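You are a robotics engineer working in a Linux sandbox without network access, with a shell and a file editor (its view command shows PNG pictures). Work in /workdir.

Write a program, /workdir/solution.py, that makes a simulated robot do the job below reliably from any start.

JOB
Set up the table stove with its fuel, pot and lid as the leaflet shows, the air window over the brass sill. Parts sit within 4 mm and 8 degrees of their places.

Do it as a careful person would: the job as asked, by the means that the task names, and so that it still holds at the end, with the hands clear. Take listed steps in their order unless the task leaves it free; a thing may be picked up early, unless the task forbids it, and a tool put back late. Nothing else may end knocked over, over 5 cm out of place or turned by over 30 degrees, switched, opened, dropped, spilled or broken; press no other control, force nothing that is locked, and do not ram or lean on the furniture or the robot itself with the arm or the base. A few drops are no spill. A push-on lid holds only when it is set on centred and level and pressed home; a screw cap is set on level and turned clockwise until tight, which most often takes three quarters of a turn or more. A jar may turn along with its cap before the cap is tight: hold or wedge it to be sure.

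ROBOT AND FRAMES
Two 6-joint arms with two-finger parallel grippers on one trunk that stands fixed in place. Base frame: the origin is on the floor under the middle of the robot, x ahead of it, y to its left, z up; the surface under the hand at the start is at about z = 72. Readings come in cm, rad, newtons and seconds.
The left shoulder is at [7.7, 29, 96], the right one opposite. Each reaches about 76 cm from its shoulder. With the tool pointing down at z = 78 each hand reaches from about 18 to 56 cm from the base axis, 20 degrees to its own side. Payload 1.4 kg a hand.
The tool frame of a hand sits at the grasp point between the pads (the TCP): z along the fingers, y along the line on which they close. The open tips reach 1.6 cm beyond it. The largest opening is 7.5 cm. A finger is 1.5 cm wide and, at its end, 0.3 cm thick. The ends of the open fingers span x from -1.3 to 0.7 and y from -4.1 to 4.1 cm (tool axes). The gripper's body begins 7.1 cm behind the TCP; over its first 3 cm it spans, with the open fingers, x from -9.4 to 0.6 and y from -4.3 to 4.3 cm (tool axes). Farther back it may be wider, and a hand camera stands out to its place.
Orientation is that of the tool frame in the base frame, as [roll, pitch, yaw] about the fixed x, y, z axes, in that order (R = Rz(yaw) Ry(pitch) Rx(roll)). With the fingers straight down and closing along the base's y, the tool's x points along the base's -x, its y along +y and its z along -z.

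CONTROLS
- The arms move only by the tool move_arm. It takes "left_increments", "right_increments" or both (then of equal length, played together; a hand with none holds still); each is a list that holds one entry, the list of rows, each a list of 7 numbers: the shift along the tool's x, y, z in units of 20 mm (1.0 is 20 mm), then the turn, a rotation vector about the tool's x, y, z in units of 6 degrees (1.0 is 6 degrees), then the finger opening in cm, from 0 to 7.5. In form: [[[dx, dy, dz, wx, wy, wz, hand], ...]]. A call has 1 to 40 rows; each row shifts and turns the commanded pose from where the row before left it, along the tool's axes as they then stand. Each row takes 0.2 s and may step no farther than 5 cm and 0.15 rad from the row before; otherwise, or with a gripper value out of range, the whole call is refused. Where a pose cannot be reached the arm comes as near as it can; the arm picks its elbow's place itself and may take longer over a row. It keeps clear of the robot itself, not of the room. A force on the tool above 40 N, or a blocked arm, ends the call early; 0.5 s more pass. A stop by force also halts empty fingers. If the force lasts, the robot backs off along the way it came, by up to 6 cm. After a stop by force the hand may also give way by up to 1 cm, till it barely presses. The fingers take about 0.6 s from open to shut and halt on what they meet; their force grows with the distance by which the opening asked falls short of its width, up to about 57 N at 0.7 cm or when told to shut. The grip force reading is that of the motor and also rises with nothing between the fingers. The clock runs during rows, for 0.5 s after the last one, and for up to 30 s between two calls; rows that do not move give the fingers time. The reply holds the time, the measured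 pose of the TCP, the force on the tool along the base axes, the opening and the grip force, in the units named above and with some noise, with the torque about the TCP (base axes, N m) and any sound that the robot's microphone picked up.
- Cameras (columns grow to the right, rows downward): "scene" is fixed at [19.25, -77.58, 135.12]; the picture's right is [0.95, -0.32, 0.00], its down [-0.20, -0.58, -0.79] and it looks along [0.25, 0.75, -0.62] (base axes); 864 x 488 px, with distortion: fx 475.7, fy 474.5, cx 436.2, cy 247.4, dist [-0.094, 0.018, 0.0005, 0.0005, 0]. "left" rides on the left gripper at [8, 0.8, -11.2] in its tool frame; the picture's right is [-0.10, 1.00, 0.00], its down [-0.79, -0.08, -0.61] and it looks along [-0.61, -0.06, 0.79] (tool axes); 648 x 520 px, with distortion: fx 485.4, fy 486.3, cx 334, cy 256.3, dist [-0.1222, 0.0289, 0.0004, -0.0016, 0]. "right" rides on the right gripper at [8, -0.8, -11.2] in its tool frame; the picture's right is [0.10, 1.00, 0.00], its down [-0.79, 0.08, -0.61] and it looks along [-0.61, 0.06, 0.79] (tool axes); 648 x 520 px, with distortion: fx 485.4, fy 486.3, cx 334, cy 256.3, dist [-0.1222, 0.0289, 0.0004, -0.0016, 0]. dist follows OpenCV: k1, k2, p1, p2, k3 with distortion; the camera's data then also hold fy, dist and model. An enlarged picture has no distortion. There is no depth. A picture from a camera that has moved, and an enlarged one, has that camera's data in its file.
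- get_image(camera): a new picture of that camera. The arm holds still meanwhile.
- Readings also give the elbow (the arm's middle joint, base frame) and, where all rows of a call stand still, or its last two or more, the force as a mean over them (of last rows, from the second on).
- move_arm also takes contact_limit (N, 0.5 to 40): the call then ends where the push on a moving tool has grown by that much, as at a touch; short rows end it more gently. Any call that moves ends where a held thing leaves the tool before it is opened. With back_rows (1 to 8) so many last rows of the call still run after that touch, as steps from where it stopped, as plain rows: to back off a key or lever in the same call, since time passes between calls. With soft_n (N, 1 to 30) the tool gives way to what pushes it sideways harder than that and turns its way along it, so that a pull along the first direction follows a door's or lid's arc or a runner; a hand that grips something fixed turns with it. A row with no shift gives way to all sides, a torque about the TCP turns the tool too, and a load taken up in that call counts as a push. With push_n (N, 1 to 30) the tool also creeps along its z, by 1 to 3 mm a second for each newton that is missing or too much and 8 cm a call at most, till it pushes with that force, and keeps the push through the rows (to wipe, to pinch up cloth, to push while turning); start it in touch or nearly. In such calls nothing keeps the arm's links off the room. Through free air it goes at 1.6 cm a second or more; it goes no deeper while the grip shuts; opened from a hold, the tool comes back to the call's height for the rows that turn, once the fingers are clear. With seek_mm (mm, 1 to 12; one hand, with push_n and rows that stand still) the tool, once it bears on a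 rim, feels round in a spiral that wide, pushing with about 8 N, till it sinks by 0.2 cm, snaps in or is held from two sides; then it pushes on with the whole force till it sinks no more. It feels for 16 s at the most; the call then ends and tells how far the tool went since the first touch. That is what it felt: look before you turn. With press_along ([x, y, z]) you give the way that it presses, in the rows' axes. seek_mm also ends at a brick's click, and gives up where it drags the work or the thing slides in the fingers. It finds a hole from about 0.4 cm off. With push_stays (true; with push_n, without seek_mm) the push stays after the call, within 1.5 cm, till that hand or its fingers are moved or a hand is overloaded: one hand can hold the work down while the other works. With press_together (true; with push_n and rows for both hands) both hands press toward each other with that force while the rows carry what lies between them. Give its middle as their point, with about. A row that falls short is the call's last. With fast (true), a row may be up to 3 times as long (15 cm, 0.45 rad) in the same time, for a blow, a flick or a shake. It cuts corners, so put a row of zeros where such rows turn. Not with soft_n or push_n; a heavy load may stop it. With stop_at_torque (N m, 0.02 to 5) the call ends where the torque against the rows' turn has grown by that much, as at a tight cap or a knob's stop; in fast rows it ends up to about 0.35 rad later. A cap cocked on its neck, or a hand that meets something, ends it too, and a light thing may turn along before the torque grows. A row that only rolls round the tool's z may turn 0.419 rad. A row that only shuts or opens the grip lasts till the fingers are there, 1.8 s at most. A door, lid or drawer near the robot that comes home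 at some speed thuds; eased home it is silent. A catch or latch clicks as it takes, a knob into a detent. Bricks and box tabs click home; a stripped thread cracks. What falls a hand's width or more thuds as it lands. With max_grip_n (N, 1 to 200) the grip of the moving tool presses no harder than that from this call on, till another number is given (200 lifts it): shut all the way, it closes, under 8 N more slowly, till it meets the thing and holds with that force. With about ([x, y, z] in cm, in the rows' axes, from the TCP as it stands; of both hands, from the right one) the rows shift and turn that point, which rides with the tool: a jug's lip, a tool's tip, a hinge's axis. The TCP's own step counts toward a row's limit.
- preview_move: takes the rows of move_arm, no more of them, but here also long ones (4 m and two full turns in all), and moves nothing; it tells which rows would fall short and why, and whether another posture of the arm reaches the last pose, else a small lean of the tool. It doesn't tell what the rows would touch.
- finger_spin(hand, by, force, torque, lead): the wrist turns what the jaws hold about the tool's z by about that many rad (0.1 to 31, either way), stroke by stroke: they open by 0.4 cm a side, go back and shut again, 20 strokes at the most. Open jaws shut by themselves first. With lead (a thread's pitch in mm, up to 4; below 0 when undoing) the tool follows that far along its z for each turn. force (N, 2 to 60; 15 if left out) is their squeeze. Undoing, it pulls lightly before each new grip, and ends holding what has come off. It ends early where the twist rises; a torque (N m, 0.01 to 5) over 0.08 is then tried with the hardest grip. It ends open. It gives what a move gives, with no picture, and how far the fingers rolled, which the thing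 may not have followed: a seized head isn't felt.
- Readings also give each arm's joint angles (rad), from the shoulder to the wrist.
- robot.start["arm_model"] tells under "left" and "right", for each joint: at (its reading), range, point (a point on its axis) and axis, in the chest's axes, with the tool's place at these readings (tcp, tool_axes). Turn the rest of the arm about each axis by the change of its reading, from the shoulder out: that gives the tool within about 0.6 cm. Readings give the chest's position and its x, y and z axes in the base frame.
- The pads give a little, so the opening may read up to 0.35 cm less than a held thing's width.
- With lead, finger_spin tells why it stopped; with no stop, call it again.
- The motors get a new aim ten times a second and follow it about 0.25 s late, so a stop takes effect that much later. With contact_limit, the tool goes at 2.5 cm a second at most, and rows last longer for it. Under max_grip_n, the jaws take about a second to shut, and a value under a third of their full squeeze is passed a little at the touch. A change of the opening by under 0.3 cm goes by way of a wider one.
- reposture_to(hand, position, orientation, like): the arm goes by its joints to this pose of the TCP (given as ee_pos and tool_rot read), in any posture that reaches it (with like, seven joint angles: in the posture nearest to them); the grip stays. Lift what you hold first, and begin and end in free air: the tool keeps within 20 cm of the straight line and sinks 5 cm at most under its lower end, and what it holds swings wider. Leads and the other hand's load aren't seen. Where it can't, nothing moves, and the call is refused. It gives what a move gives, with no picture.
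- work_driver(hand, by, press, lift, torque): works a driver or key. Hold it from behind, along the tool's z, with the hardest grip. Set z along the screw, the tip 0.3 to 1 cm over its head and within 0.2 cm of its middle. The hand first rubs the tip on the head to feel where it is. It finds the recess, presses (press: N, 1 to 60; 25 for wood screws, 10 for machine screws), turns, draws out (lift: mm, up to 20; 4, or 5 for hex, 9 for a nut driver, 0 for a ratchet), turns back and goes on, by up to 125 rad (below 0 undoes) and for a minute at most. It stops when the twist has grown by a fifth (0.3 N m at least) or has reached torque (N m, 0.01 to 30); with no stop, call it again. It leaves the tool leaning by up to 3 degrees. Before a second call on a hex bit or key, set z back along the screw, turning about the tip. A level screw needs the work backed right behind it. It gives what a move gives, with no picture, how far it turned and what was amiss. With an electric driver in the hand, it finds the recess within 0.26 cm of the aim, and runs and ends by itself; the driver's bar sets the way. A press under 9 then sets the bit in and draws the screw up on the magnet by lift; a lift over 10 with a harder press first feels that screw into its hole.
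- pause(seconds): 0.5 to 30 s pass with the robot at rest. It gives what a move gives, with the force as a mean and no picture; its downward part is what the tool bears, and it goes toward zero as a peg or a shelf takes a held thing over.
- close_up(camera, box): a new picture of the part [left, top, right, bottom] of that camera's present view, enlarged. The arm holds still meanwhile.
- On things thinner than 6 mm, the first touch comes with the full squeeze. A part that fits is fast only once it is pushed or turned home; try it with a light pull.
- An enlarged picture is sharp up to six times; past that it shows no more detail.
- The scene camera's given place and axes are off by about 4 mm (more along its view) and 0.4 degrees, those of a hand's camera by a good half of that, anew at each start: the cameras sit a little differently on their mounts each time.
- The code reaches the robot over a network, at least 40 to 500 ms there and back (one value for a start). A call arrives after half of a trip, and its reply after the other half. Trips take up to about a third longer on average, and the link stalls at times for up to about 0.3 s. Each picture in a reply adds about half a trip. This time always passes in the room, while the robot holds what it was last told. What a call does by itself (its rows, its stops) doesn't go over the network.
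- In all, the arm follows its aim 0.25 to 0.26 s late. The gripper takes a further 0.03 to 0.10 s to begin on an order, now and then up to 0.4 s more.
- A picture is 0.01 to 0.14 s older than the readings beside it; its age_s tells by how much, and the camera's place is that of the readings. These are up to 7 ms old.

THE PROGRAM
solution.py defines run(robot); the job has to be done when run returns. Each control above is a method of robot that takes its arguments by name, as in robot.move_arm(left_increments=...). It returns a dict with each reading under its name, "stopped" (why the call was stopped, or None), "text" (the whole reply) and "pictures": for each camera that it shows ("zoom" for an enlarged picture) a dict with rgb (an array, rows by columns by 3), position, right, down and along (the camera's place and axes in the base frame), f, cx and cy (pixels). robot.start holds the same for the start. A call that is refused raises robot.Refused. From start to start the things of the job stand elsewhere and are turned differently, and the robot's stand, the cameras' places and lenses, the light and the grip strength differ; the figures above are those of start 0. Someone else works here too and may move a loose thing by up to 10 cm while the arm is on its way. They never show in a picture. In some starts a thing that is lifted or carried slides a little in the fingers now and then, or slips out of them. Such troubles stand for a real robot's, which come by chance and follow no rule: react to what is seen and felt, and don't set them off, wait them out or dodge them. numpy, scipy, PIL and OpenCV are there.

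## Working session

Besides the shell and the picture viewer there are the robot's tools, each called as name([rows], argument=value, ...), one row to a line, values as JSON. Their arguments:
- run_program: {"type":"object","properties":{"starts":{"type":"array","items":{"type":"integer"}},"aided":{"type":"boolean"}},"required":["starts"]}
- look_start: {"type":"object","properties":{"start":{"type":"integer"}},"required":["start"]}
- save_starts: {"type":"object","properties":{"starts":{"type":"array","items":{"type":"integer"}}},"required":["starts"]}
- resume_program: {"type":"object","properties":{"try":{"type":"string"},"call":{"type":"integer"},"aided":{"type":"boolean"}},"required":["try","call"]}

Start 0 reads:
t: 0.0
left_ee_pos: [30.47, 14.12, 98.76]
left_tool_rot: [-3.138, 0.018, 3.124]
left_ft_force: [-0.2, 0.7, -0.9]
left_torque: [-0.01, -0.01, 0.02]
left_width: 7.5
left_grasp_force: 0.1
left_joint angles: [0.506, 0.204, 0.0, 1.566, 1.354, 1.576, 0.49]
left_elbow: [12.38, 26.41, 121.9]
right_ee_pos: [25.89, -8.62, 100.37]
right_tool_rot: [3.136, 0.009, -3.126]
right_ft_force: [0.2, 0.2, 1.1]
right_torque: [0.02, 0.0, 0.02]
right_width: 7.5
right_grasp_force: 0.1
right_joint angles: [0.726, 0.194, 0.0, 1.517, 1.421, 1.573, 0.709]
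right_elbow: [11.31, -25.29, 121.9]
chest position: [-0.0, 0.0, 96.0]
chest axes: [[1.0, -0.0004, 0.0], [0.0004, 1.0, 0.0], [0.0, 0.0, 1.0]]
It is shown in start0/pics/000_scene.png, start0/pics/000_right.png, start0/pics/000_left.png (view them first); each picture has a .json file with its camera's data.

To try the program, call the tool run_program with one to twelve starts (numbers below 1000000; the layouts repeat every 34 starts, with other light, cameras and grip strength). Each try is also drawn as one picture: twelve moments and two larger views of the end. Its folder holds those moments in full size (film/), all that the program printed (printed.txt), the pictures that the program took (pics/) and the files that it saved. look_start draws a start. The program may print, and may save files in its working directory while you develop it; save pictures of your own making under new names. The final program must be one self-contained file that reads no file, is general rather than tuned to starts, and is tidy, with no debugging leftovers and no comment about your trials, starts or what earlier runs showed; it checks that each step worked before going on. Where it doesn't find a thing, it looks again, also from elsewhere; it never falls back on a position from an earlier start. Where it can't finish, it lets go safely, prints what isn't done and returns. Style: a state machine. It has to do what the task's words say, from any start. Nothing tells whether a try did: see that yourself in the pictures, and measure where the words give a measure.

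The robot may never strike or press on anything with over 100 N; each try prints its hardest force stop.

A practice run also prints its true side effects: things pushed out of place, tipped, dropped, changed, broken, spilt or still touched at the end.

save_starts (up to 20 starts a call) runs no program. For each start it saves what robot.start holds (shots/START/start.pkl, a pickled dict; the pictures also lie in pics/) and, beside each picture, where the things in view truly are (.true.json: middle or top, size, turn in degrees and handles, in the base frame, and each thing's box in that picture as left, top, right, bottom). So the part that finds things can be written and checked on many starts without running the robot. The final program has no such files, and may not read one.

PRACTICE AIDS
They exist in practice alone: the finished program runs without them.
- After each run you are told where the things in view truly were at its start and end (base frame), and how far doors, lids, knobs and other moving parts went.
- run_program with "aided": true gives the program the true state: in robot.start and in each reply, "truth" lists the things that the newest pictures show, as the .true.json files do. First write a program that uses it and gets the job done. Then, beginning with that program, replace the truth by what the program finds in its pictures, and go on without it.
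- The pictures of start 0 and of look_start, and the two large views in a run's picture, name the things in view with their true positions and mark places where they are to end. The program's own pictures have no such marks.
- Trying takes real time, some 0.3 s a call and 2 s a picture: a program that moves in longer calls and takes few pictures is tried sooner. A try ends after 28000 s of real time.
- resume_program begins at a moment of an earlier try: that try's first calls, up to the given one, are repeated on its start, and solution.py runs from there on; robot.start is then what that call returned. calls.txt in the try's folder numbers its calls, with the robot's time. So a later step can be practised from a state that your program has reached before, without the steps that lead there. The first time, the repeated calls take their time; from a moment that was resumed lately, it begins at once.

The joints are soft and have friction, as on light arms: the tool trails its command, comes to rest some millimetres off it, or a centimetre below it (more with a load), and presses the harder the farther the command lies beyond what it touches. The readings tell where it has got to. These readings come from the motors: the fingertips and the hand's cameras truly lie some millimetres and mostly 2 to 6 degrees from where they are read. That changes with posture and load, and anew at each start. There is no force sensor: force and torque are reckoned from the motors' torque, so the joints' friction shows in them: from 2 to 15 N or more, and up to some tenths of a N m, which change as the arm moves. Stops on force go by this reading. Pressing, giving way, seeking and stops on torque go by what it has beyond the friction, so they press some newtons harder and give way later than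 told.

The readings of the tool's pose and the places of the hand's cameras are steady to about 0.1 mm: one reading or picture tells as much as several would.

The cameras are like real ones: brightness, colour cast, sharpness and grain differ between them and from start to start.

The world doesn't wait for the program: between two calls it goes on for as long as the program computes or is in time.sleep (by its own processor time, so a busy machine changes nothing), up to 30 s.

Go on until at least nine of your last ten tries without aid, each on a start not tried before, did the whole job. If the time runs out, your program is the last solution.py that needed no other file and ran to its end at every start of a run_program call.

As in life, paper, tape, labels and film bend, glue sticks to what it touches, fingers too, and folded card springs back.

```bash
cd /workdir; ls -laR . | head -50; cat start0/pics/*.json; nproc; python3 -c "import numpy, scipy, cv2, PIL; print(numpy.__version__, scipy.__version__, cv2.__version__, PIL.__version__)"; pip list 2>/dev/null
```

```text
.:
total 16
drwxr-xr-x  4 agent agent 4096 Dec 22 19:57 .
drwxr-xr-x 22 root  root  4096 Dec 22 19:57 ..
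drwxr-xr-x  2 agent agent 4096 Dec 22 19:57 pics
drwxr-xr-x  3 agent agent 4096 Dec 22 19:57 start0

./pics:
total 8
drwxr-xr-x 2 agent agent 4096 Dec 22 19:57 .
drwxr-xr-x 4 agent agent 4096 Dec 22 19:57 ..

./start0:
total 12
drwxr-xr-x 3 agent agent 4096 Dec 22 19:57 .
drwxr-xr-x 4 agent agent 4096 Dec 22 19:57 ..
drwxr-xr-x 2 agent agent 4096 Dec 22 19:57 pics

./start0/pics:
total 1428
drwxr-xr-x 2 agent agent   4096 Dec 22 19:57 .
drwxr-xr-x 3 agent agent   4096 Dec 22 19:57 ..
-rw-r--r-- 1 agent agent    275 Jan  1  1970 000_left.json
-rw-r--r-- 1 agent agent 423896 Jan  1  1970 000_left.png
-rw-r--r-- 1 agent agent    273 Jan  1  1970 000_right.json
-rw-r--r-- 1 agent agent 404393 Jan  1  1970 000_right.png
-rw-r--r-- 1 agent agent    273 Jan  1  1970 000_scene.json
-rw-r--r-- 1 agent agent 607803 Jan  1  1970 000_scene.png
{"position": [22.27, 15.09, 109.82], "right": [0.1157, 0.9933, -0.0025], "down": [0.774, -0.0887, 0.627], "along": [0.6225, -0.0744, -0.7791], "f": 485.4, "cx": 334.0, "cy": 256.3, "fy": 486.3, "dist": [-0.1222, 0.0289, 0.0004, -0.0016, 0], "model": "radial", "age_s": 0.026}{"position": [17.83, -9.62, 111.3], "right": [-0.1133, 0.9936, 0.0039], "down": [0.7792, 0.0864, 0.6207], "along": [0.6164, 0.0734, -0.784], "f": 485.4, "cx": 334.0, "cy": 256.3, "fy": 486.3, "dist": [-0.1222, 0.0289, 0.0004, -0.0016, 0], "model": "radial", "age_s": 0.019}{"position": [19.25, -77.58, 135.12], "right": [0.9472, -0.3208, 0.0], "down": [-0.1979, -0.5845, -0.7869], "along": [0.2524, 0.7453, -0.6171], "f": 475.7, "cx": 436.2, "cy": 247.4, "fy": 474.5, "dist": [-0.094, 0.018, 0.0005, 0.0005, 0], "model": "radial", "age_s": 0.042}2
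2.3.5 1.16.1 4.12.0 12.3.0
```

View /workdir/start0/pics/000_scene.png

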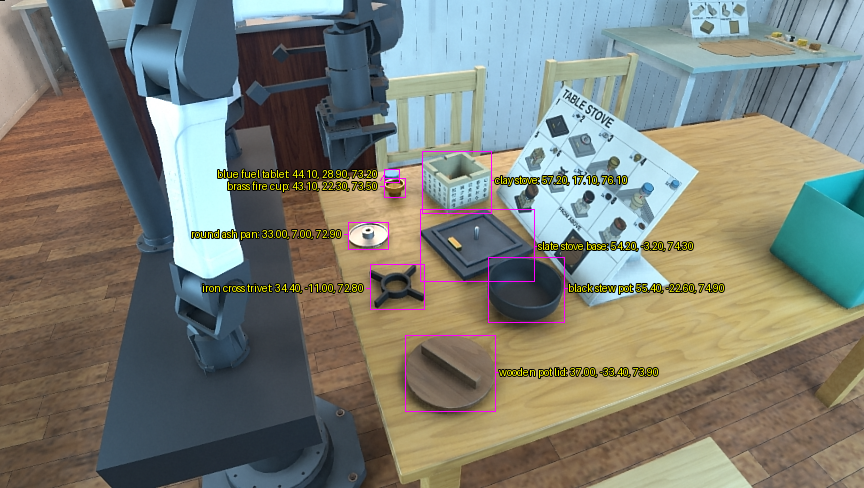

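View /workdir/start0/pics/000_right.png

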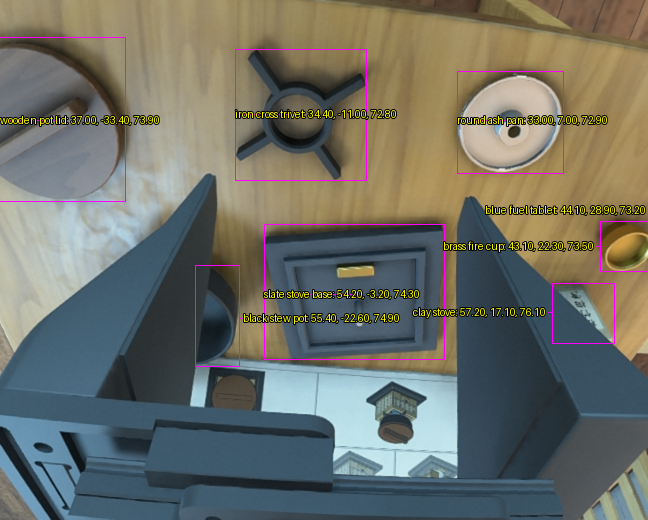

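View /workdir/start0/pics/000_left.png

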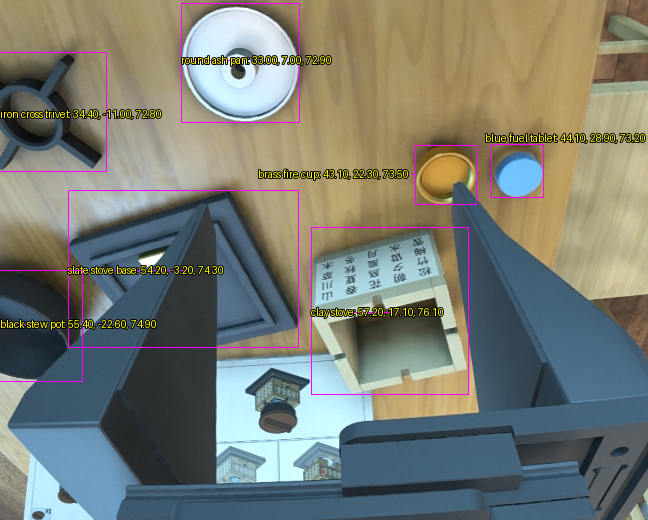

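save_starts(starts=[0,1,2,3,4,5,6,7,8,9,10,11,12,13,14,15,16,17,18,19])

```text
shots/0: start.pkl, pics/000_scene.true.json, pics/000_right.true.json, pics/000_left.true.json
shots/1: start.pkl, pics/000_scene.true.json, pics/000_right.true.json, pics/000_left.true.json
shots/2: start.pkl, pics/000_scene.true.json, pics/000_right.true.json, pics/000_left.true.json
shots/3: start.pkl, pics/000_scene.true.json, pics/000_right.true.json, pics/000_left.true.json
shots/4: start.pkl, pics/000_scene.true.json, pics/000_right.true.json, pics/000_left.true.json
shots/5: start.pkl, pics/000_scene.true.json, pics/000_right.true.json, pics/000_left.true.json
shots/6: start.pkl, pics/000_scene.true.json, pics/000_right.true.json, pics/000_left.true.json
shots/7: start.pkl, pics/000_scene.true.json, pics/000_right.true.json, pics/000_left.true.json
shots/8: start.pkl, pics/000_scene.true.json, pics/000_right.true.json, pics/000_left.true.json
shots/9: start.pkl, pics/000_scene.true.json, pics/000_right.true.json, pics/000_left.true.json
shots/10: start.pkl, pics/000_scene.true.json, pics/000_right.true.json, pics/000_left.true.json
shots/11: start.pkl, pics/000_scene.true.json, pics/000_right.true.json, pics/000_left.true.json
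shots/12: start.pkl, pics/000_scene.true.json, pics/000_right.true.json, pics/000_left.true.json
shots/13: start.pkl, pics/000_scene.true.json, pics/000_right.true.json, pics/000_left.true.json
shots/14: start.pkl, pics/000_scene.true.json, pics/000_right.true.json, pics/000_left.true.json
shots/15: start.pkl, pics/000_scene.true.json, pics/000_right.true.json, pics/000_left.true.json
shots/16: start.pkl, pics/000_scene.true.json, pics/000_right.true.json, pics/000_left.true.json
shots/17: start.pkl, pics/000_scene.true.json, pics/000_right.true.json, pics/000_left.true.json
shots/18: start.pkl, pics/000_scene.true.json, pics/000_right.true.json, pics/000_left.true.json
shots/19: start.pkl, pics/000_scene.true.json, pics/000_right.true.json, pics/000_left.true.json
```

```bash
cd /workdir; ls -R shots | head -40; cat shots/0/pics/*.true.json; python3 -c "
import pickle
d=pickle.load(open('shots/0/start.pkl','rb'))
for k,v in d.items():
    if k!='pictures': print(k, v)
    else:
        for c,p in v.items(): print(c, {a:(b if a!='rgb' else b.shape) for a,b in p.items()})
"
```

```text
shots:
0
1
10
11
12
13
14
15
16
17
18
19
2
3
4
5
6
7
8
9

shots/0:
pics
start.pkl

shots/0/pics:
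000_left.json
000_left.png
000_left.true.json
000_right.json
000_right.png
000_right.true.json
000_scene.json
000_scene.png
000_scene.true.json

shots/1:
pics
start.pkl
{"time_s": 0.0, "things": [{"name": "slate stove base", "centre": [54.2, -3.2, 74.3], "size": [17.6, 17.6, 4.7], "yaw": -78.0, "tilt": 0, "foot_top_z": [72.0, 76.7], "box": [68, 190, 298, 347]}, {"name": "round ash pan", "centre": [33.0, 7.0, 72.9], "size": [8.8, 8.8, 1.8], "yaw": -9.0, "tilt": 0, "foot_top_z": [72.0, 73.8], "box": [181, 3, 299, 122]}, {"name": "brass fire cup", "centre": [43.1, 22.3, 73.5], "size": [4.9, 4.9, 3.1], "yaw": -6.0, "tilt": 0, "foot_top_z": [72.0, 75.1], "box": [415, 145, 476, 204]}, {"name": "blue fuel tablet", "centre": [44.1, 28.9, 73.2], "size": [3.8, 3.8, 2.4], "yaw": -167.0, "tilt": 0, "foot_top_z": [72.0, 74.4], "box": [491, 144, 543, 197]}, {"name": "clay stove", "centre": [57.2, 17.1, 76.1], "size": [12.0, 12.0, 8.2], "yaw": -167.0, "tilt": 0, "foot_top_z": [72.0, 80.2], "box": [311, 227, 468, 394]}, {"name": "iron cross trivet", "centre": [34.4, -11.0, 72.8], "size": [12.6, 12.6, 1.6], "yaw": -52.0, "tilt": 0, "foot_top_z": [72.0, 73.6], "box": [-10, 52, 106, 171]}, {"name": "black stew pot", "centre": [55.4, -22.6, 74.9], "size": [13.6, 13.6, 5.7], "yaw": -88.0, "tilt": 0, "foot_top_z": [72.0, 77.7], "box": [-11, 270, 82, 381]}, {"name": "wooden pot lid", "centre": [37.0, -33.4, 73.9], "size": [14.2, 14.2, 3.8], "yaw": 121.0, "tilt": 0, "foot_top_z": [72.0, 75.8]}]}{"time_s": 0.0, "things": [{"name": "slate stove base", "centre": [54.2, -3.2, 74.3], "size": [17.6, 17.6, 4.7], "yaw": -78.0, "tilt": 0, "foot_top_z": [72.0, 76.7], "box": [264, 224, 444, 359]}, {"name": "round ash pan", "centre": [33.0, 7.0, 72.9], "size": [8.8, 8.8, 1.8], "yaw": -9.0, "tilt": 0, "foot_top_z":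 [72.0, 73.8], "box": [457, 71, 563, 173]}, {"name": "brass fire cup", "centre": [43.1, 22.3, 73.5], "size": [4.9, 4.9, 3.1], "yaw": -6.0, "tilt": 0, "foot_top_z": [72.0, 75.1], "box": [600, 221, 654, 271]}, {"name": "blue fuel tablet", "centre": [44.1, 28.9, 73.2], "size": [3.8, 3.8, 2.4], "yaw": -167.0, "tilt": 0, "foot_top_z": [72.0, 74.4], "box": [649, 232, 676, 274]}, {"name": "clay stove", "centre": [57.2, 17.1, 76.1], "size": [12.0, 12.0, 8.2], "yaw": -167.0, "tilt": 0, "foot_top_z": [72.0, 80.2], "box": [552, 283, 614, 343]}, {"name": "iron cross trivet", "centre": [34.4, -11.0, 72.8], "size": [12.6, 12.6, 1.6], "yaw": -52.0, "tilt": 0, "foot_top_z": [72.0, 73.6], "box": [235, 49, 366, 180]}, {"name": "black stew pot", "centre": [55.4, -22.6, 74.9], "size": [13.6, 13.6, 5.7], "yaw": -88.0, "tilt": 0, "foot_top_z": [72.0, 77.7], "box": [195, 265, 239, 366]}, {"name": "wooden pot lid", "centre": [37.0, -33.4, 73.9], "size": [14.2, 14.2, 3.8], "yaw": 121.0, "tilt": 0, "foot_top_z": [72.0, 75.8], "box": [-11, 37, 125, 201]}]}{"time_s": 0.0, "things": [{"name": "slate stove base", "centre": [54.2, -3.2, 74.3], "size": [17.6, 17.6, 4.7], "yaw": -78.0, "tilt": 0, "foot_top_z": [72.0, 76.7], "box": [420, 209, 534, 281]}, {"name": "round ash pan", "centre": [33.0, 7.0, 72.9], "size": [8.8, 8.8, 1.8], "yaw": -9.0, "tilt": 0, "foot_top_z": [72.0, 73.8], "box": [348, 222, 388, 249]}, {"name": "brass fire cup", "centre": [43.1, 22.3, 73.5], "size": [4.9, 4.9, 3.1], "yaw": -6.0, "tilt": 0, "foot_top_z": [72.0, 75.1], "box": [384, 178, 405, 197]}, {"name": "blue fuel tablet", "centre": [44.1, 28.9, 73.2], "size": [3.8, 3.8, 2.4], "yaw": -167.0, "tilt": 0, "foot_top_z": [72.0, 74.4], "box": [384, 169, 399, 182]}, {"name": "clay stove", "centre": [57.2, 17.1, 76.1], "size": [12.0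, 12.0, 8.2], "yaw": -167.0, "tilt": 0, "foot_top_z": [72.0, 80.2], "box": [422, 151, 491, 213]}, {"name": "iron cross trivet", "centre": [34.4, -11.0, 72.8], "size": [12.6, 12.6, 1.6], "yaw": -52.0, "tilt": 0, "foot_top_z": [72.0, 73.6], "box": [370, 264, 424, 309]}, {"name": "black stew pot", "centre": [55.4, -22.6, 74.9], "size": [13.6, 13.6, 5.7], "yaw": -88.0, "tilt": 0, "foot_top_z": [72.0, 77.7], "box": [488, 257, 564, 322]}, {"name": "wooden pot lid", "centre": [37.0, -33.4, 73.9], "size": [14.2, 14.2, 3.8], "yaw": 121.0, "tilt": 0, "foot_top_z": [72.0, 75.8], "box": [405, 335, 495, 411]}]}stopped None
text t: 0.0
left_ee_pos: [30.47, 14.12, 98.76]
left_tool_rot: [-3.138, 0.018, 3.124]
left_ft_force: [-0.2, 0.7, -0.9]
left_torque: [-0.01, -0.01, 0.02]
left_width: 7.5
left_grasp_force: 0.1
left_joint angles: [0.506, 0.204, 0.0, 1.566, 1.354, 1.576, 0.49]
left_elbow: [12.38, 26.41, 121.9]
right_ee_pos: [25.89, -8.62, 100.37]
right_tool_rot: [3.136, 0.009, -3.126]
right_ft_force: [0.2, 0.2, 1.1]
right_torque: [0.02, 0.0, 0.02]
right_width: 7.5
right_grasp_force: 0.1
right_joint angles: [0.726, 0.194, 0.0, 1.517, 1.421, 1.573, 0.709]
right_elbow: [11.31, -25.29, 121.9]
chest position: [-0.0, 0.0, 96.0]
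chest axes: [[1.0, -0.0004, 0.0], [0.0004, 1.0, 0.0], [0.0, 0.0, 1.0]]
t 0.0
left_ee_pos [30.47, 14.12, 98.76]
left_tool_rot [-3.138, 0.018, 3.124]
left_ft_force [-0.2, 0.7, -0.9]
left_torque [-0.01, -0.01, 0.02]
left_width 7.5
left_grasp_force 0.1
left_joint angles [0.506, 0.204, 0.0, 1.566, 1.354, 1.576, 0.49]
left_elbow [12.38, 26.41, 121.9]
right_ee_pos [25.89, -8.62, 100.37]
right_tool_rot [3.136, 0.009, -3.126]
right_ft_force [0.2, 0.2, 1.1]
right_torque [0.02, 0.0, 0.02]
right_width 7.5
right_grasp_force 0.1
right_joint angles [0.726, 0.194, 0.0, 1.517, 1.421, 1.573, 0.709]
right_elbow [11.31, -25.29, 121.9]
chest position [-0.0, 0.0, 96.0]
chest axes [[1.0, -0.0004, 0.0], [0.0004, 1.0, 0.0], [0.0, 0.0, 1.0]]
scene {'position': array([ 19.25, -77.58, 135.12]), 'right': array([ 0.9472, -0.3208,  0.    ]), 'down': array([-0.1979, -0.5845, -0.7869]), 'along': array([ 0.2524,  0.7453, -0.6171]), 'f': 475.7, 'cx': 436.2, 'cy': 247.4, 'fy': 474.5, 'dist': array([-0.094 ,  0.018 ,  0.0005,  0.0005,  0.    ]), 'model': 'radial', 'age_s': 0.042, 'rgb': (488, 864, 3)}
right {'position': array([ 17.83,  -9.62, 111.3 ]), 'right': array([-0.1133,  0.9936,  0.0039]), 'down': array([0.7792, 0.0864, 0.6207]), 'along': array([ 0.6164,  0.0734, -0.784 ]), 'f': 485.4, 'cx': 334.0, 'cy': 256.3, 'fy': 486.3, 'dist': array([-0.1222,  0.0289,  0.0004, -0.0016,  0.    ]), 'model': 'radial', 'age_s': 0.019, 'rgb': (520, 648, 3)}
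left {'position': array([ 22.27,  15.09, 109.82]), 'right': array([ 0.1157,  0.9933, -0.0025]), 'down': array([ 0.774 , -0.0887,  0.627 ]), 'along': array([ 0.6225, -0.0744, -0.7791]), 'f': 485.4, 'cx': 334.0, 'cy': 256.3, 'fy': 486.3, 'dist': array([-0.1222,  0.0289,  0.0004, -0.0016,  0.    ]), 'model': 'radial', 'age_s': 0.026, 'rgb': (520, 648, 3)}
arm_model {'left': {'at': [0.50702, 0.2042, 0.0, 1.56626, 1.35368, 1.57603, 0.49009], 'range': [[-2.58309, 3.01942], [-1.53589, 2.05949], [0.0, 0.0], [0.03491, 3.05433], [-1.53589, 1.53589], [0.03491, 3.10669], [-2.05949, 2.05949]], 'point': [[6.0, 30.0, -4.09], [7.75, 29.03, 0.0], [7.75, 29.03, 0.0], [12.43, 26.43, 25.85], [34.46, 14.19, 26.87], [38.03, 12.21, 19.54], [34.64, 14.12, 15.94]], 'axis': [[0.0, 0.0, -1.0], [0.4855, 0.8742, 0.0], [0.0, 0.0, 0.0], [0.4855, 0.8742, 0.0], [0.4855, 0.8742, 0.0], [0.8741, -0.4855, 0.0174], [-0.0177, 0.0039, 0.9998]], 'slides': [False, False, False, False, False, False, False], 'tcp': [30.47, 14.14, 2.76], 'tool_axes': [[-0.9997, 0.0167, -0.0178], [0.0168, 0.9999, -0.0036], [0.0177, -0.0039, -0.9998]]}, 'right': {'at': [0.72518, 0.19303, 0.0, 1.51704, 1.42087, 1.57307, 0.70825], 'range': [[-2.58309, 3.01942], [-1.53589, 2.05949], [0.0, 0.0], [0.03491, 3.05433], [-1.53589, 1.53589], [0.03491, 3.10669], [-2.05949, 2.05949]], 'point': [[6.0, -30.0, -4.09], [7.5, -28.67, 0.0], [7.5, -28.67, 0.0], [11.29, -25.31, 25.91], [30.07, -8.66, 28.45], [33.08, -5.99, 21.09], [30.16, -8.6, 17.52]], 'axis': [[0.0, 0.0, 1.0], [-0.6633, 0.7483, 0.0], [0.0, 0.0, 0.0], [-0.6633, 0.7483, 0.0], [-0.6633, 0.7483, 0.0], [-0.7483, -0.6633, -0.0106], [0.0094, 0.0054, -0.9999]], 'slides': [False, False, False, False, False, False, False], 'tcp': [25.88, -8.6, 4.38], 'tool_axes': [[-0.9998, -0.0169, -0.0095], [-0.017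, 0.9998, 0.0052], [0.0094, 0.0054, -0.9999]]}}
```

```bash
cd /workdir; mkdir -p dev; cat > solution.py <<'E'
def run(robot):
    import numpy as np
    print([m for m in dir(robot) if not m.startswith('_')])
    r = robot.close_up(camera="scene", box=[480, 70, 720, 310])
    print(r["text"])
    print({k:(v if k!='rgb' else v.shape) for k,v in r['pictures']['zoom'].items()})
    for b in ([500,80,620,200],[560,130,700,250],[500,180,640,310],[340,140,500,260],[360,200,570,330],[400,330,500,420]):
        r = robot.close_up(camera="scene", box=b)
    r = robot.close_up(camera="left", box=[300,210,480,400])
    r = robot.close_up(camera="right", box=[255,210,455,370])
    r = robot.close_up(camera="left", box=[170,0,310,130])
    r = robot.close_up(camera="left", box=[400,110,560,230])
    r = robot.close_up(camera="right", box=[225,40,380,190])
    print(r["text"])
E
python3 - <<'E'
import json,glob
for s in range(20):
    d={}
    for f in glob.glob(f'/workdir/shots/{s}/pics/*.true.json'):
        for t in json.load(open(f))['things']:
            d[t['name']]=t
    print(s)
    for n,t in d.items(): print('   ',n,t['centre'],t['size'],t['yaw'],t['foot_top_z'], {k:v for k,v in t.items() if k not in ('name','centre','size','yaw','tilt','foot_top_z','box')})
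E
```

```text
0
    slate stove base [54.2, -3.2, 74.3] [17.6, 17.6, 4.7] -78.0 [72.0, 76.7] {}
    round ash pan [33.0, 7.0, 72.9] [8.8, 8.8, 1.8] -9.0 [72.0, 73.8] {}
    brass fire cup [43.1, 22.3, 73.5] [4.9, 4.9, 3.1] -6.0 [72.0, 75.1] {}
    blue fuel tablet [44.1, 28.9, 73.2] [3.8, 3.8, 2.4] -167.0 [72.0, 74.4] {}
    clay stove [57.2, 17.1, 76.1] [12.0, 12.0, 8.2] -167.0 [72.0, 80.2] {}
    iron cross trivet [34.4, -11.0, 72.8] [12.6, 12.6, 1.6] -52.0 [72.0, 73.6] {}
    black stew pot [55.4, -22.6, 74.9] [13.6, 13.6, 5.7] -88.0 [72.0, 77.7] {}
    wooden pot lid [37.0, -33.4, 73.9] [14.2, 14.2, 3.8] 121.0 [72.0, 75.8] {}
1
    slate stove base [54.3, -4.7, 74.3] [17.6, 17.6, 4.7] -90.0 [72.0, 76.7] {}
    round ash pan [37.2, 17.3, 72.9] [8.8, 8.8, 1.8] -59.0 [72.0, 73.8] {}
    brass fire cup [35.7, 27.4, 73.5] [4.9, 4.9, 3.1] 92.0 [72.0, 75.1] {}
    blue fuel tablet [53.0, 33.8, 73.2] [3.8, 3.8, 2.4] 114.0 [72.0, 74.4] {}
    clay stove [53.3, 15.9, 76.1] [12.0, 12.0, 8.2] -108.0 [72.0, 80.2] {}
    iron cross trivet [34.3, -4.4, 72.8] [12.6, 12.6, 1.6] -45.0 [72.0, 73.6] {}
    black stew pot [55.5, -24.6, 74.9] [13.6, 13.6, 5.7] -89.0 [72.0, 77.7] {}
    wooden pot lid [37.4, -31.3, 73.9] [14.2, 14.2, 3.8] -103.0 [72.0, 75.8] {}
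2
    slate stove base [46.1, -10.1, 74.3] [17.6, 17.6, 4.7] -93.0 [72.0, 76.7] {}
    round ash pan [27.5, -10.1, 72.9] [8.8, 8.8, 1.8] -38.0 [72.0, 73.8] {}
    brass fire cup [21.9, 15.7, 73.5] [4.9, 4.9, 3.1] 140.0 [72.0, 75.1] {}
    blue fuel tablet [34.2, 20.9, 73.2] [3.8, 3.8, 2.4] 105.0 [72.0, 74.4] {}
    clay stove [45.8, 19.8, 76.1] [12.0, 12.0, 8.2] 94.0 [72.0, 80.2] {}
    iron cross trivet [24.8, -25.3, 72.8] [12.6, 12.6, 1.6] -86.0 [72.0, 73.6] {}
    black stew pot [46.9, -37.4, 74.9] [13.6, 13.6, 5.7] -1.0 [72.0, 77.7] {}
    wooden pot lid [29.1, -42.6, 73.9] [14.2, 14.2, 3.8] -6.0 [72.0, 75.8] {}
    leaflet [68.1, -3.4, 85.3] [42.0, 19.3, 26.5] -89.0 [72.0, 98.5] {}
3
    slate stove base [42.0, -6.0, 74.3] [17.6, 17.6, 4.7] -90.0 [72.0, 76.7] {}
    round ash pan [23.2, 8.1, 72.9] [8.8, 8.8, 1.8] 49.0 [72.0, 73.8] {}
    brass fire cup [51.0, 10.2, 73.5] [4.9, 4.9, 3.1] 119.0 [72.0, 75.1] {}
    blue fuel tablet [22.7, 23.0, 73.2] [3.8, 3.8, 2.4] 161.0 [72.0, 74.4] {}
    clay stove [39.4, 20.8, 76.1] [12.0, 12.0, 8.2] -97.0 [72.0, 80.2] {}
    iron cross trivet [24.7, -10.7, 72.8] [12.6, 12.6, 1.6] 177.0 [72.0, 73.6] {}
    black stew pot [47.0, -25.0, 74.9] [13.6, 13.6, 5.7] 76.0 [72.0, 77.7] {}
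    wooden pot lid [26.1, -31.9, 73.9] [14.2, 14.2, 3.8] -17.0 [72.0, 75.8] {}
    leaflet [70.7, -7.5, 85.3] [42.0, 19.3, 26.5] -98.0 [72.0, 98.5] {}
4
    slate stove base [52.0, -6.0, 74.3] [17.6, 17.6, 4.7] -90.0 [72.0, 76.7] {}
    round ash pan [32.3, 12.4, 72.9] [8.8, 8.8, 1.8] -73.0 [72.0, 73.8] {}
    brass fire cup [32.8, 23.7, 73.5] [4.9, 4.9, 3.1] -170.0 [72.0, 75.1] {}
    blue fuel tablet [61.3, 29.2, 73.2] [3.8, 3.8, 2.4] -1.0 [72.0, 74.4] {}
    clay stove [49.6, 14.6, 76.1] [12.0, 12.0, 8.2] -19.0 [72.0, 80.2] {}
    iron cross trivet [34.8, -11.3, 72.8] [12.6, 12.6, 1.6] -45.0 [72.0, 73.6] {}
    black stew pot [58.6, -31.3, 74.9] [13.6, 13.6, 5.7] -93.0 [72.0, 77.7] {}
    wooden pot lid [40.3, -33.1, 73.9] [14.2, 14.2, 3.8] -5.0 [72.0, 75.8] {}
5
    slate stove base [47.8, 2.5, 74.3] [17.6, 17.6, 4.7] -96.0 [72.0, 76.7] {}
    round ash pan [27.9, 20.0, 72.9] [8.8, 8.8, 1.8] 175.0 [72.0, 73.8] {}
    brass fire cup [31.6, 30.8, 73.5] [4.9, 4.9, 3.1] 45.0 [72.0, 75.1] {}
    blue fuel tablet [27.3, 42.9, 73.2] [3.8, 3.8, 2.4] -117.0 [72.0, 74.4] {}
    clay stove [43.2, 20.5, 76.1] [12.0, 12.0, 8.2] -85.0 [72.0, 80.2] {}
    iron cross trivet [29.9, -0.5, 72.8] [12.6, 12.6, 1.6] -54.0 [72.0, 73.6] {}
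    black stew pot [52.3, -19.0, 74.9] [13.6, 13.6, 5.7] -94.0 [72.0, 77.7] {}
    wooden pot lid [31.3, -21.7, 73.9] [14.2, 14.2, 3.8] -111.0 [72.0, 75.8] {}
    leaflet [73.0, 6.9, 85.3] [42.0, 19.3, 26.5] -93.0 [72.0, 98.5] {}
6
    slate stove base [43.7, 1.7, 74.3] [17.6, 17.6, 4.7] -92.0 [72.0, 76.7] {}
    round ash pan [25.1, 19.7, 72.9] [8.8, 8.8, 1.8] 178.0 [72.0, 73.8] {}
    brass fire cup [25.6, 30.8, 73.5] [4.9, 4.9, 3.1] 173.0 [72.0, 75.1] {}
    blue fuel tablet [32.9, 38.8, 73.2] [3.8, 3.8, 2.4] 73.0 [72.0, 74.4] {}
    clay stove [45.2, 22.5, 76.1] [12.0, 12.0, 8.2] -104.0 [72.0, 80.2] {}
    iron cross trivet [25.0, 0.0, 72.8] [12.6, 12.6, 1.6] -48.0 [72.0, 73.6] {}
    black stew pot [42.2, -22.2, 74.9] [13.6, 13.6, 5.7] -75.0 [72.0, 77.7] {}
    wooden pot lid [24.6, -20.0, 73.9] [14.2, 14.2, 3.8] 0.0 [72.0, 75.8] {}
    leaflet [66.4, -6.1, 85.3] [42.0, 19.3, 26.5] -95.0 [72.0, 98.5] {}
7
    slate stove base [56.4, -5.5, 74.3] [17.6, 17.6, 4.7] -88.0 [72.0, 76.7] {}
    round ash pan [38.1, 11.2, 72.9] [8.8, 8.8, 1.8] -127.0 [72.0, 73.8] {}
    brass fire cup [64.0, 28.0, 73.5] [4.9, 4.9, 3.1] -15.0 [72.0, 75.1] {}
    blue fuel tablet [32.3, 22.8, 73.2] [3.8, 3.8, 2.4] -67.0 [72.0, 74.4] {}
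    clay stove [55.5, 13.4, 76.1] [12.0, 12.0, 8.2] -14.0 [72.0, 80.2] {}
    iron cross trivet [35.0, -16.6, 72.8] [12.6, 12.6, 1.6] 175.0 [72.0, 73.6] {}
    black stew pot [54.6, -26.1, 74.9] [13.6, 13.6, 5.7] -102.0 [72.0, 77.7] {}
    wooden pot lid [34.5, -34.1, 73.9] [14.2, 14.2, 3.8] 97.0 [72.0, 75.8] {}
8
    slate stove base [54.6, -3.0, 74.3] [17.6, 17.6, 4.7] -87.0 [72.0, 76.7] {}
    round ash pan [39.4, 22.8, 72.9] [8.8, 8.8, 1.8] 11.0 [72.0, 73.8] {}
    brass fire cup [29.4, 30.1, 73.5] [4.9, 4.9, 3.1] -93.0 [72.0, 75.1] {}
    blue fuel tablet [47.8, 33.1, 73.2] [3.8, 3.8, 2.4] 41.0 [72.0, 74.4] {}
    clay stove [56.5, 20.4, 76.1] [12.0, 12.0, 8.2] 104.0 [72.0, 80.2] {}
    iron cross trivet [34.4, -4.7, 72.8] [12.6, 12.6, 1.6] -50.0 [72.0, 73.6] {}
    black stew pot [57.6, -31.4, 74.9] [13.6, 13.6, 5.7] -81.0 [72.0, 77.7] {}
    wooden pot lid [36.8, -28.2, 73.9] [14.2, 14.2, 3.8] -109.0 [72.0, 75.8] {}
9
    slate stove base [50.4, -9.0, 74.3] [17.6, 17.6, 4.7] -3.0 [72.0, 76.7] {}
    round ash pan [35.3, 8.0, 72.9] [8.8, 8.8, 1.8] -110.0 [72.0, 73.8] {}
    brass fire cup [24.2, 2.2, 73.5] [4.9, 4.9, 3.1] 58.0 [72.0, 75.1] {}
    blue fuel tablet [29.2, 23.7, 73.2] [3.8, 3.8, 2.4] 130.0 [72.0, 74.4] {}
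    clay stove [49.7, 14.3, 76.1] [12.0, 12.0, 8.2] 170.0 [72.0, 80.2] {}
    iron cross trivet [30.6, -12.6, 72.8] [12.6, 12.6, 1.6] -17.0 [72.0, 73.6] {}
    black stew pot [53.1, -28.5, 74.9] [13.6, 13.6, 5.7] -85.0 [72.0, 77.7] {}
    wooden pot lid [35.0, -33.4, 73.9] [14.2, 14.2, 3.8] -108.0 [72.0, 75.8] {}
10
    slate stove base [55.1, -9.7, 74.3] [17.6, 17.6, 4.7] -89.0 [72.0, 76.7] {}
    round ash pan [36.7, 1.9, 72.9] [8.8, 8.8, 1.8] 53.0 [72.0, 73.8] {}
    brass fire cup [32.6, 20.0, 73.5] [4.9, 4.9, 3.1] -96.0 [72.0, 75.1] {}
    blue fuel tablet [44.9, 21.3, 73.2] [3.8, 3.8, 2.4] 94.0 [72.0, 74.4] {}
    clay stove [54.2, 8.3, 76.1] [12.0, 12.0, 8.2] -102.0 [72.0, 80.2] {}
    iron cross trivet [35.3, -15.4, 72.8] [12.6, 12.6, 1.6] 14.0 [72.0, 73.6] {}
    black stew pot [57.6, -31.7, 74.9] [13.6, 13.6, 5.7] 90.0 [72.0, 77.7] {}
    wooden pot lid [38.8, -39.3, 73.9] [14.2, 14.2, 3.8] -140.0 [72.0, 75.8] {}
11
    slate stove base [43.8, -9.5, 74.3] [17.6, 17.6, 4.7] -88.0 [72.0, 76.7] {}
    round ash pan [28.2, 8.3, 72.9] [8.8, 8.8, 1.8] -124.0 [72.0, 73.8] {}
    brass fire cup [29.2, 21.8, 73.5] [4.9, 4.9, 3.1] -162.0 [72.0, 75.1] {}
    blue fuel tablet [30.1, 29.4, 73.2] [3.8, 3.8, 2.4] -15.0 [72.0, 74.4] {}
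    clay stove [46.3, 21.5, 76.1] [12.0, 12.0, 8.2] -122.0 [72.0, 80.2] {}
    iron cross trivet [24.5, -10.8, 72.8] [12.6, 12.6, 1.6] -48.0 [72.0, 73.6] {}
    black stew pot [45.0, -30.1, 74.9] [13.6, 13.6, 5.7] -70.0 [72.0, 77.7] {}
    wooden pot lid [26.1, -30.7, 73.9] [14.2, 14.2, 3.8] 13.0 [72.0, 75.8] {}
    leaflet [68.3, -16.8, 85.3] [42.0, 19.3, 26.5] -82.0 [72.0, 98.5] {}
12
    slate stove base [42.4, -5.9, 74.3] [17.6, 17.6, 4.7] 179.0 [72.0, 76.7] {}
    round ash pan [23.2, 11.5, 72.9] [8.8, 8.8, 1.8] -72.0 [72.0, 73.8] {}
    brass fire cup [26.2, 29.0, 73.5] [4.9, 4.9, 3.1] -39.0 [72.0, 75.1] {}
    blue fuel tablet [25.2, 21.8, 73.2] [3.8, 3.8, 2.4] 81.0 [72.0, 74.4] {}
    clay stove [41.7, 20.9, 76.1] [12.0, 12.0, 8.2] -148.0 [72.0, 80.2] {}
    iron cross trivet [23.4, -8.8, 72.8] [12.6, 12.6, 1.6] 5.0 [72.0, 73.6] {}
    black stew pot [47.3, -29.1, 74.9] [13.6, 13.6, 5.7] 91.0 [72.0, 77.7] {}
    wooden pot lid [29.1, -31.5, 73.9] [14.2, 14.2, 3.8] -71.0 [72.0, 75.8] {}
13
    slate stove base [51.7, -26.3, 74.3] [17.6, 17.6, 4.7] -88.0 [72.0, 76.7] {}
    round ash pan [32.8, -2.2, 72.9] [8.8, 8.8, 1.8] -113.0 [72.0, 73.8] {}
    brass fire cup [29.3, 13.0, 73.5] [4.9, 4.9, 3.1] -10.0 [72.0, 75.1] {}
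    blue fuel tablet [37.4, 18.4, 73.2] [3.8, 3.8, 2.4] 8.0 [72.0, 74.4] {}
    clay stove [53.7, 9.8, 76.1] [12.0, 12.0, 8.2] 95.0 [72.0, 80.2] {}
    iron cross trivet [31.5, -20.2, 72.8] [12.6, 12.6, 1.6] -43.0 [72.0, 73.6] {}
    black stew pot [51.9, -46.9, 74.9] [13.6, 13.6, 5.7] -162.0 [72.0, 77.7] {}
    wooden pot lid [31.8, -43.7, 73.9] [14.2, 14.2, 3.8] -74.0 [72.0, 75.8] {}
    leaflet [74.8, -23.4, 85.3] [42.0, 19.3, 26.5] -95.0 [72.0, 98.5] {}
14
    slate stove base [46.4, -9.3, 74.3] [17.6, 17.6, 4.7] -97.0 [72.0, 76.7] {}
    round ash pan [31.7, 16.4, 72.9] [8.8, 8.8, 1.8] -100.0 [72.0, 73.8] {}
    brass fire cup [39.0, 29.5, 73.5] [4.9, 4.9, 3.1] 10.0 [72.0, 75.1] {}
    blue fuel tablet [31.2, 29.0, 73.2] [3.8, 3.8, 2.4] -115.0 [72.0, 74.4] {}
    clay stove [48.9, 14.7, 76.1] [12.0, 12.0, 8.2] -130.0 [72.0, 80.2] {}
    iron cross trivet [28.6, -3.1, 72.8] [12.6, 12.6, 1.6] 90.0 [72.0, 73.6] {}
    black stew pot [52.9, -28.3, 74.9] [13.6, 13.6, 5.7] -88.0 [72.0, 77.7] {}
    wooden pot lid [30.6, -32.1, 73.9] [14.2, 14.2, 3.8] 42.0 [72.0, 75.8] {}
15
    slate stove base [44.3, 1.2, 74.3] [17.6, 17.6, 4.7] 86.0 [72.0, 76.7] {}
    round ash pan [25.4, 26.8, 72.9] [8.8, 8.8, 1.8] -25.0 [72.0, 73.8] {}
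    brass fire cup [53.6, 29.9, 73.5] [4.9, 4.9, 3.1] -40.0 [72.0, 75.1] {}
    blue fuel tablet [35.4, 38.8, 73.2] [3.8, 3.8, 2.4] -45.0 [72.0, 74.4] {}
    clay stove [41.4, 20.3, 76.1] [12.0, 12.0, 8.2] 103.0 [72.0, 80.2] {}
    iron cross trivet [24.3, 3.9, 72.8] [12.6, 12.6, 1.6] 81.0 [72.0, 73.6] {}
    black stew pot [46.7, -21.0, 74.9] [13.6, 13.6, 5.7] 64.0 [72.0, 77.7] {}
    wooden pot lid [25.7, -26.5, 73.9] [14.2, 14.2, 3.8] -175.0 [72.0, 75.8] {}
    leaflet [71.0, 8.0, 85.3] [42.0, 19.3, 26.5] -95.0 [72.0, 98.5] {}
16
    slate stove base [53.9, -4.4, 74.3] [17.6, 17.6, 4.7] -87.0 [72.0, 76.7] {}
    round ash pan [35.3, 13.7, 72.9] [8.8, 8.8, 1.8] -87.0 [72.0, 73.8] {}
    brass fire cup [38.4, 31.5, 73.5] [4.9, 4.9, 3.1] -4.0 [72.0, 75.1] {}
    blue fuel tablet [44.9, 18.7, 73.2] [3.8, 3.8, 2.4] 23.0 [72.0, 74.4] {}
    clay stove [56.8, 20.3, 76.1] [12.0, 12.0, 8.2] 107.0 [72.0, 80.2] {}
    iron cross trivet [33.9, -8.5, 72.8] [12.6, 12.6, 1.6] -47.0 [72.0, 73.6] {}
    black stew pot [58.2, -26.2, 74.9] [13.6, 13.6, 5.7] -179.0 [72.0, 77.7] {}
    wooden pot lid [38.7, -30.9, 73.9] [14.2, 14.2, 3.8] -136.0 [72.0, 75.8] {}
17
    slate stove base [49.1, 0.1, 74.3] [17.6, 17.6, 4.7] -78.0 [72.0, 76.7] {}
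    round ash pan [29.4, 9.2, 72.9] [8.8, 8.8, 1.8] 176.0 [72.0, 73.8] {}
    brass fire cup [32.4, 26.1, 73.5] [4.9, 4.9, 3.1] 59.0 [72.0, 75.1] {}
    blue fuel tablet [36.7, 36.5, 73.2] [3.8, 3.8, 2.4] 37.0 [72.0, 74.4] {}
    clay stove [45.1, 24.9, 76.1] [12.0, 12.0, 8.2] -169.0 [72.0, 80.2] {}
    iron cross trivet [29.2, -7.0, 72.8] [12.6, 12.6, 1.6] -91.0 [72.0, 73.6] {}
    black stew pot [52.5, -25.2, 74.9] [13.6, 13.6, 5.7] 95.0 [72.0, 77.7] {}
    wooden pot lid [33.3, -26.4, 73.9] [14.2, 14.2, 3.8] 134.0 [72.0, 75.8] {}
18
    slate stove base [43.9, 1.7, 74.3] [17.6, 17.6, 4.7] -97.0 [72.0, 76.7] {}
    round ash pan [31.9, 21.0, 72.9] [8.8, 8.8, 1.8] 79.0 [72.0, 73.8] {}
    brass fire cup [22.2, 36.1, 73.5] [4.9, 4.9, 3.1] 52.0 [72.0, 75.1] {}
    blue fuel tablet [31.8, 33.1, 73.2] [3.8, 3.8, 2.4] -175.0 [72.0, 74.4] {}
    clay stove [47.5, 26.9, 76.1] [12.0, 12.0, 8.2] 115.0 [72.0, 80.2] {}
    iron cross trivet [25.0, -5.0, 72.8] [12.6, 12.6, 1.6] -48.0 [72.0, 73.6] {}
    black stew pot [47.0, -18.4, 74.9] [13.6, 13.6, 5.7] -80.0 [72.0, 77.7] {}
    wooden pot lid [28.7, -24.6, 73.9] [14.2, 14.2, 3.8] 13.0 [72.0, 75.8] {}
19
    slate stove base [52.8, -11.8, 74.3] [17.6, 17.6, 4.7] -87.0 [72.0, 76.7] {}
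    round ash pan [39.0, 7.2, 72.9] [8.8, 8.8, 1.8] 6.0 [72.0, 73.8] {}
    brass fire cup [35.2, 18.2, 73.5] [4.9, 4.9, 3.1] -103.0 [72.0, 75.1] {}
    blue fuel tablet [45.3, 21.3, 73.2] [3.8, 3.8, 2.4] -73.0 [72.0, 74.4] {}
    clay stove [55.5, 7.5, 76.1] [12.0, 12.0, 8.2] -156.0 [72.0, 80.2] {}
    iron cross trivet [34.0, -14.3, 72.8] [12.6, 12.6, 1.6] 177.0 [72.0, 73.6] {}
    black stew pot [56.4, -30.7, 74.9] [13.6, 13.6, 5.7] -87.0 [72.0, 77.7] {}
    wooden pot lid [38.3, -35.7, 73.9] [14.2, 14.2, 3.8] -167.0 [72.0, 75.8] {}
```

run_program(starts=[0])

```text
start 0: the program ran to its end; ended at 8 s after 12 calls; force stops 0; side effects: none; picture: runs/002_start0/film.png
truly, at the start (base frame, cm): slate stove base middle [54.2, -3.2, 74.3], turned -78.0 degrees; round ash pan middle [33.0, 7.0, 72.9], turned -9.0 degrees; brass fire cup middle [43.1, 22.3, 73.5], turned -6.0 degrees; blue fuel tablet middle [44.1, 28.9, 73.2], turned -167.0 degrees; clay stove middle [57.2, 17.1, 76.1], turned -167.0 degrees; iron cross trivet middle [34.4, -11.0, 72.8], turned -52.0 degrees; black stew pot middle [55.4, -22.6, 74.9], turned -88.0 degrees; wooden pot lid middle [37.0, -33.4, 73.9], turned 121.0 degrees
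truly, at the end (base frame, cm): slate stove base middle [54.2, -3.2, 74.3], turned -78.0 degrees; round ash pan middle [33.0, 7.0, 72.9], turned -9.0 degrees; brass fire cup middle [43.1, 22.3, 73.5], turned -6.0 degrees; blue fuel tablet middle [44.1, 28.9, 73.2], turned -167.0 degrees; clay stove middle [57.2, 17.1, 76.1], turned -167.0 degrees; iron cross trivet middle [34.4, -11.0, 72.8], turned -52.0 degrees; black stew pot middle [55.4, -22.6, 74.9], turned -88.0 degrees; wooden pot lid middle [37.0, -33.4, 73.9], turned 121.0 degrees
['Refused', 'start']
1.94 times; it has an f, cx and cy of its own
{'position': array([ 19.25, -77.58, 135.12]), 'right': array([ 0.9472, -0.3208,  0.    ]), 'down': array([-0.1979, -0.5845, -0.7869]), 'along': array([ 0.2524,  0.7453, -0.6171]), 'f': 921.0, 'cx': 101.7, 'cy': 360.8, 'age_s': 0.034, 'rgb': (486, 864, 3)}
3.33 times; it has an f, cx and cy of its own
```

```bash
cd /workdir; ls -R runs/002_start0; cat runs/002_start0/calls.txt; cat runs/002_start0/printed.txt
```

```text
runs/002_start0:
calls.txt
film
film.png
pics
printed.txt
solution.py

runs/002_start0/film:
00_0s.png
01_0s.png
02_0s.png
03_6s.png
04_6s.png
05_6s.png
06_6s.png
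07_6s.png
08_6s.png
09_8s.png
10_8s.png
11_8s.png

runs/002_start0/pics:
000_left.json
000_left.png
000_right.json
000_right.png
000_scene.json
000_scene.png
001_zoom.json
001_zoom.png
002_zoom.json
002_zoom.png
003_zoom.json
003_zoom.png
004_zoom.json
004_zoom.png
005_zoom.json
005_zoom.png
006_zoom.json
006_zoom.png
007_zoom.json
007_zoom.png
008_zoom.json
008_zoom.png
009_zoom.json
009_zoom.png
011_zoom.json
011_zoom.png
012_zoom.json
012_zoom.png
013_zoom.json
013_zoom.png
1 0.3 s close_up
2 0.9 s close_up
3 1.6 s close_up
4 2.3 s close_up
5 2.9 s close_up
6 3.6 s close_up
7 4.3 s close_up
8 4.9 s close_up
9 5.6 s close_up
10 6.3 s close_up
11 7.0 s close_up
12 7.6 s close_up
['Refused', 'start']
1.94 times; it has an f, cx and cy of its own
{'position': array([ 19.25, -77.58, 135.12]), 'right': array([ 0.9472, -0.3208,  0.    ]), 'down': array([-0.1979, -0.5845, -0.7869]), 'along': array([ 0.2524,  0.7453, -0.6171]), 'f': 921.0, 'cx': 101.7, 'cy': 360.8, 'age_s': 0.034, 'rgb': (486, 864, 3)}
3.33 times; it has an f, cx and cy of its own
```

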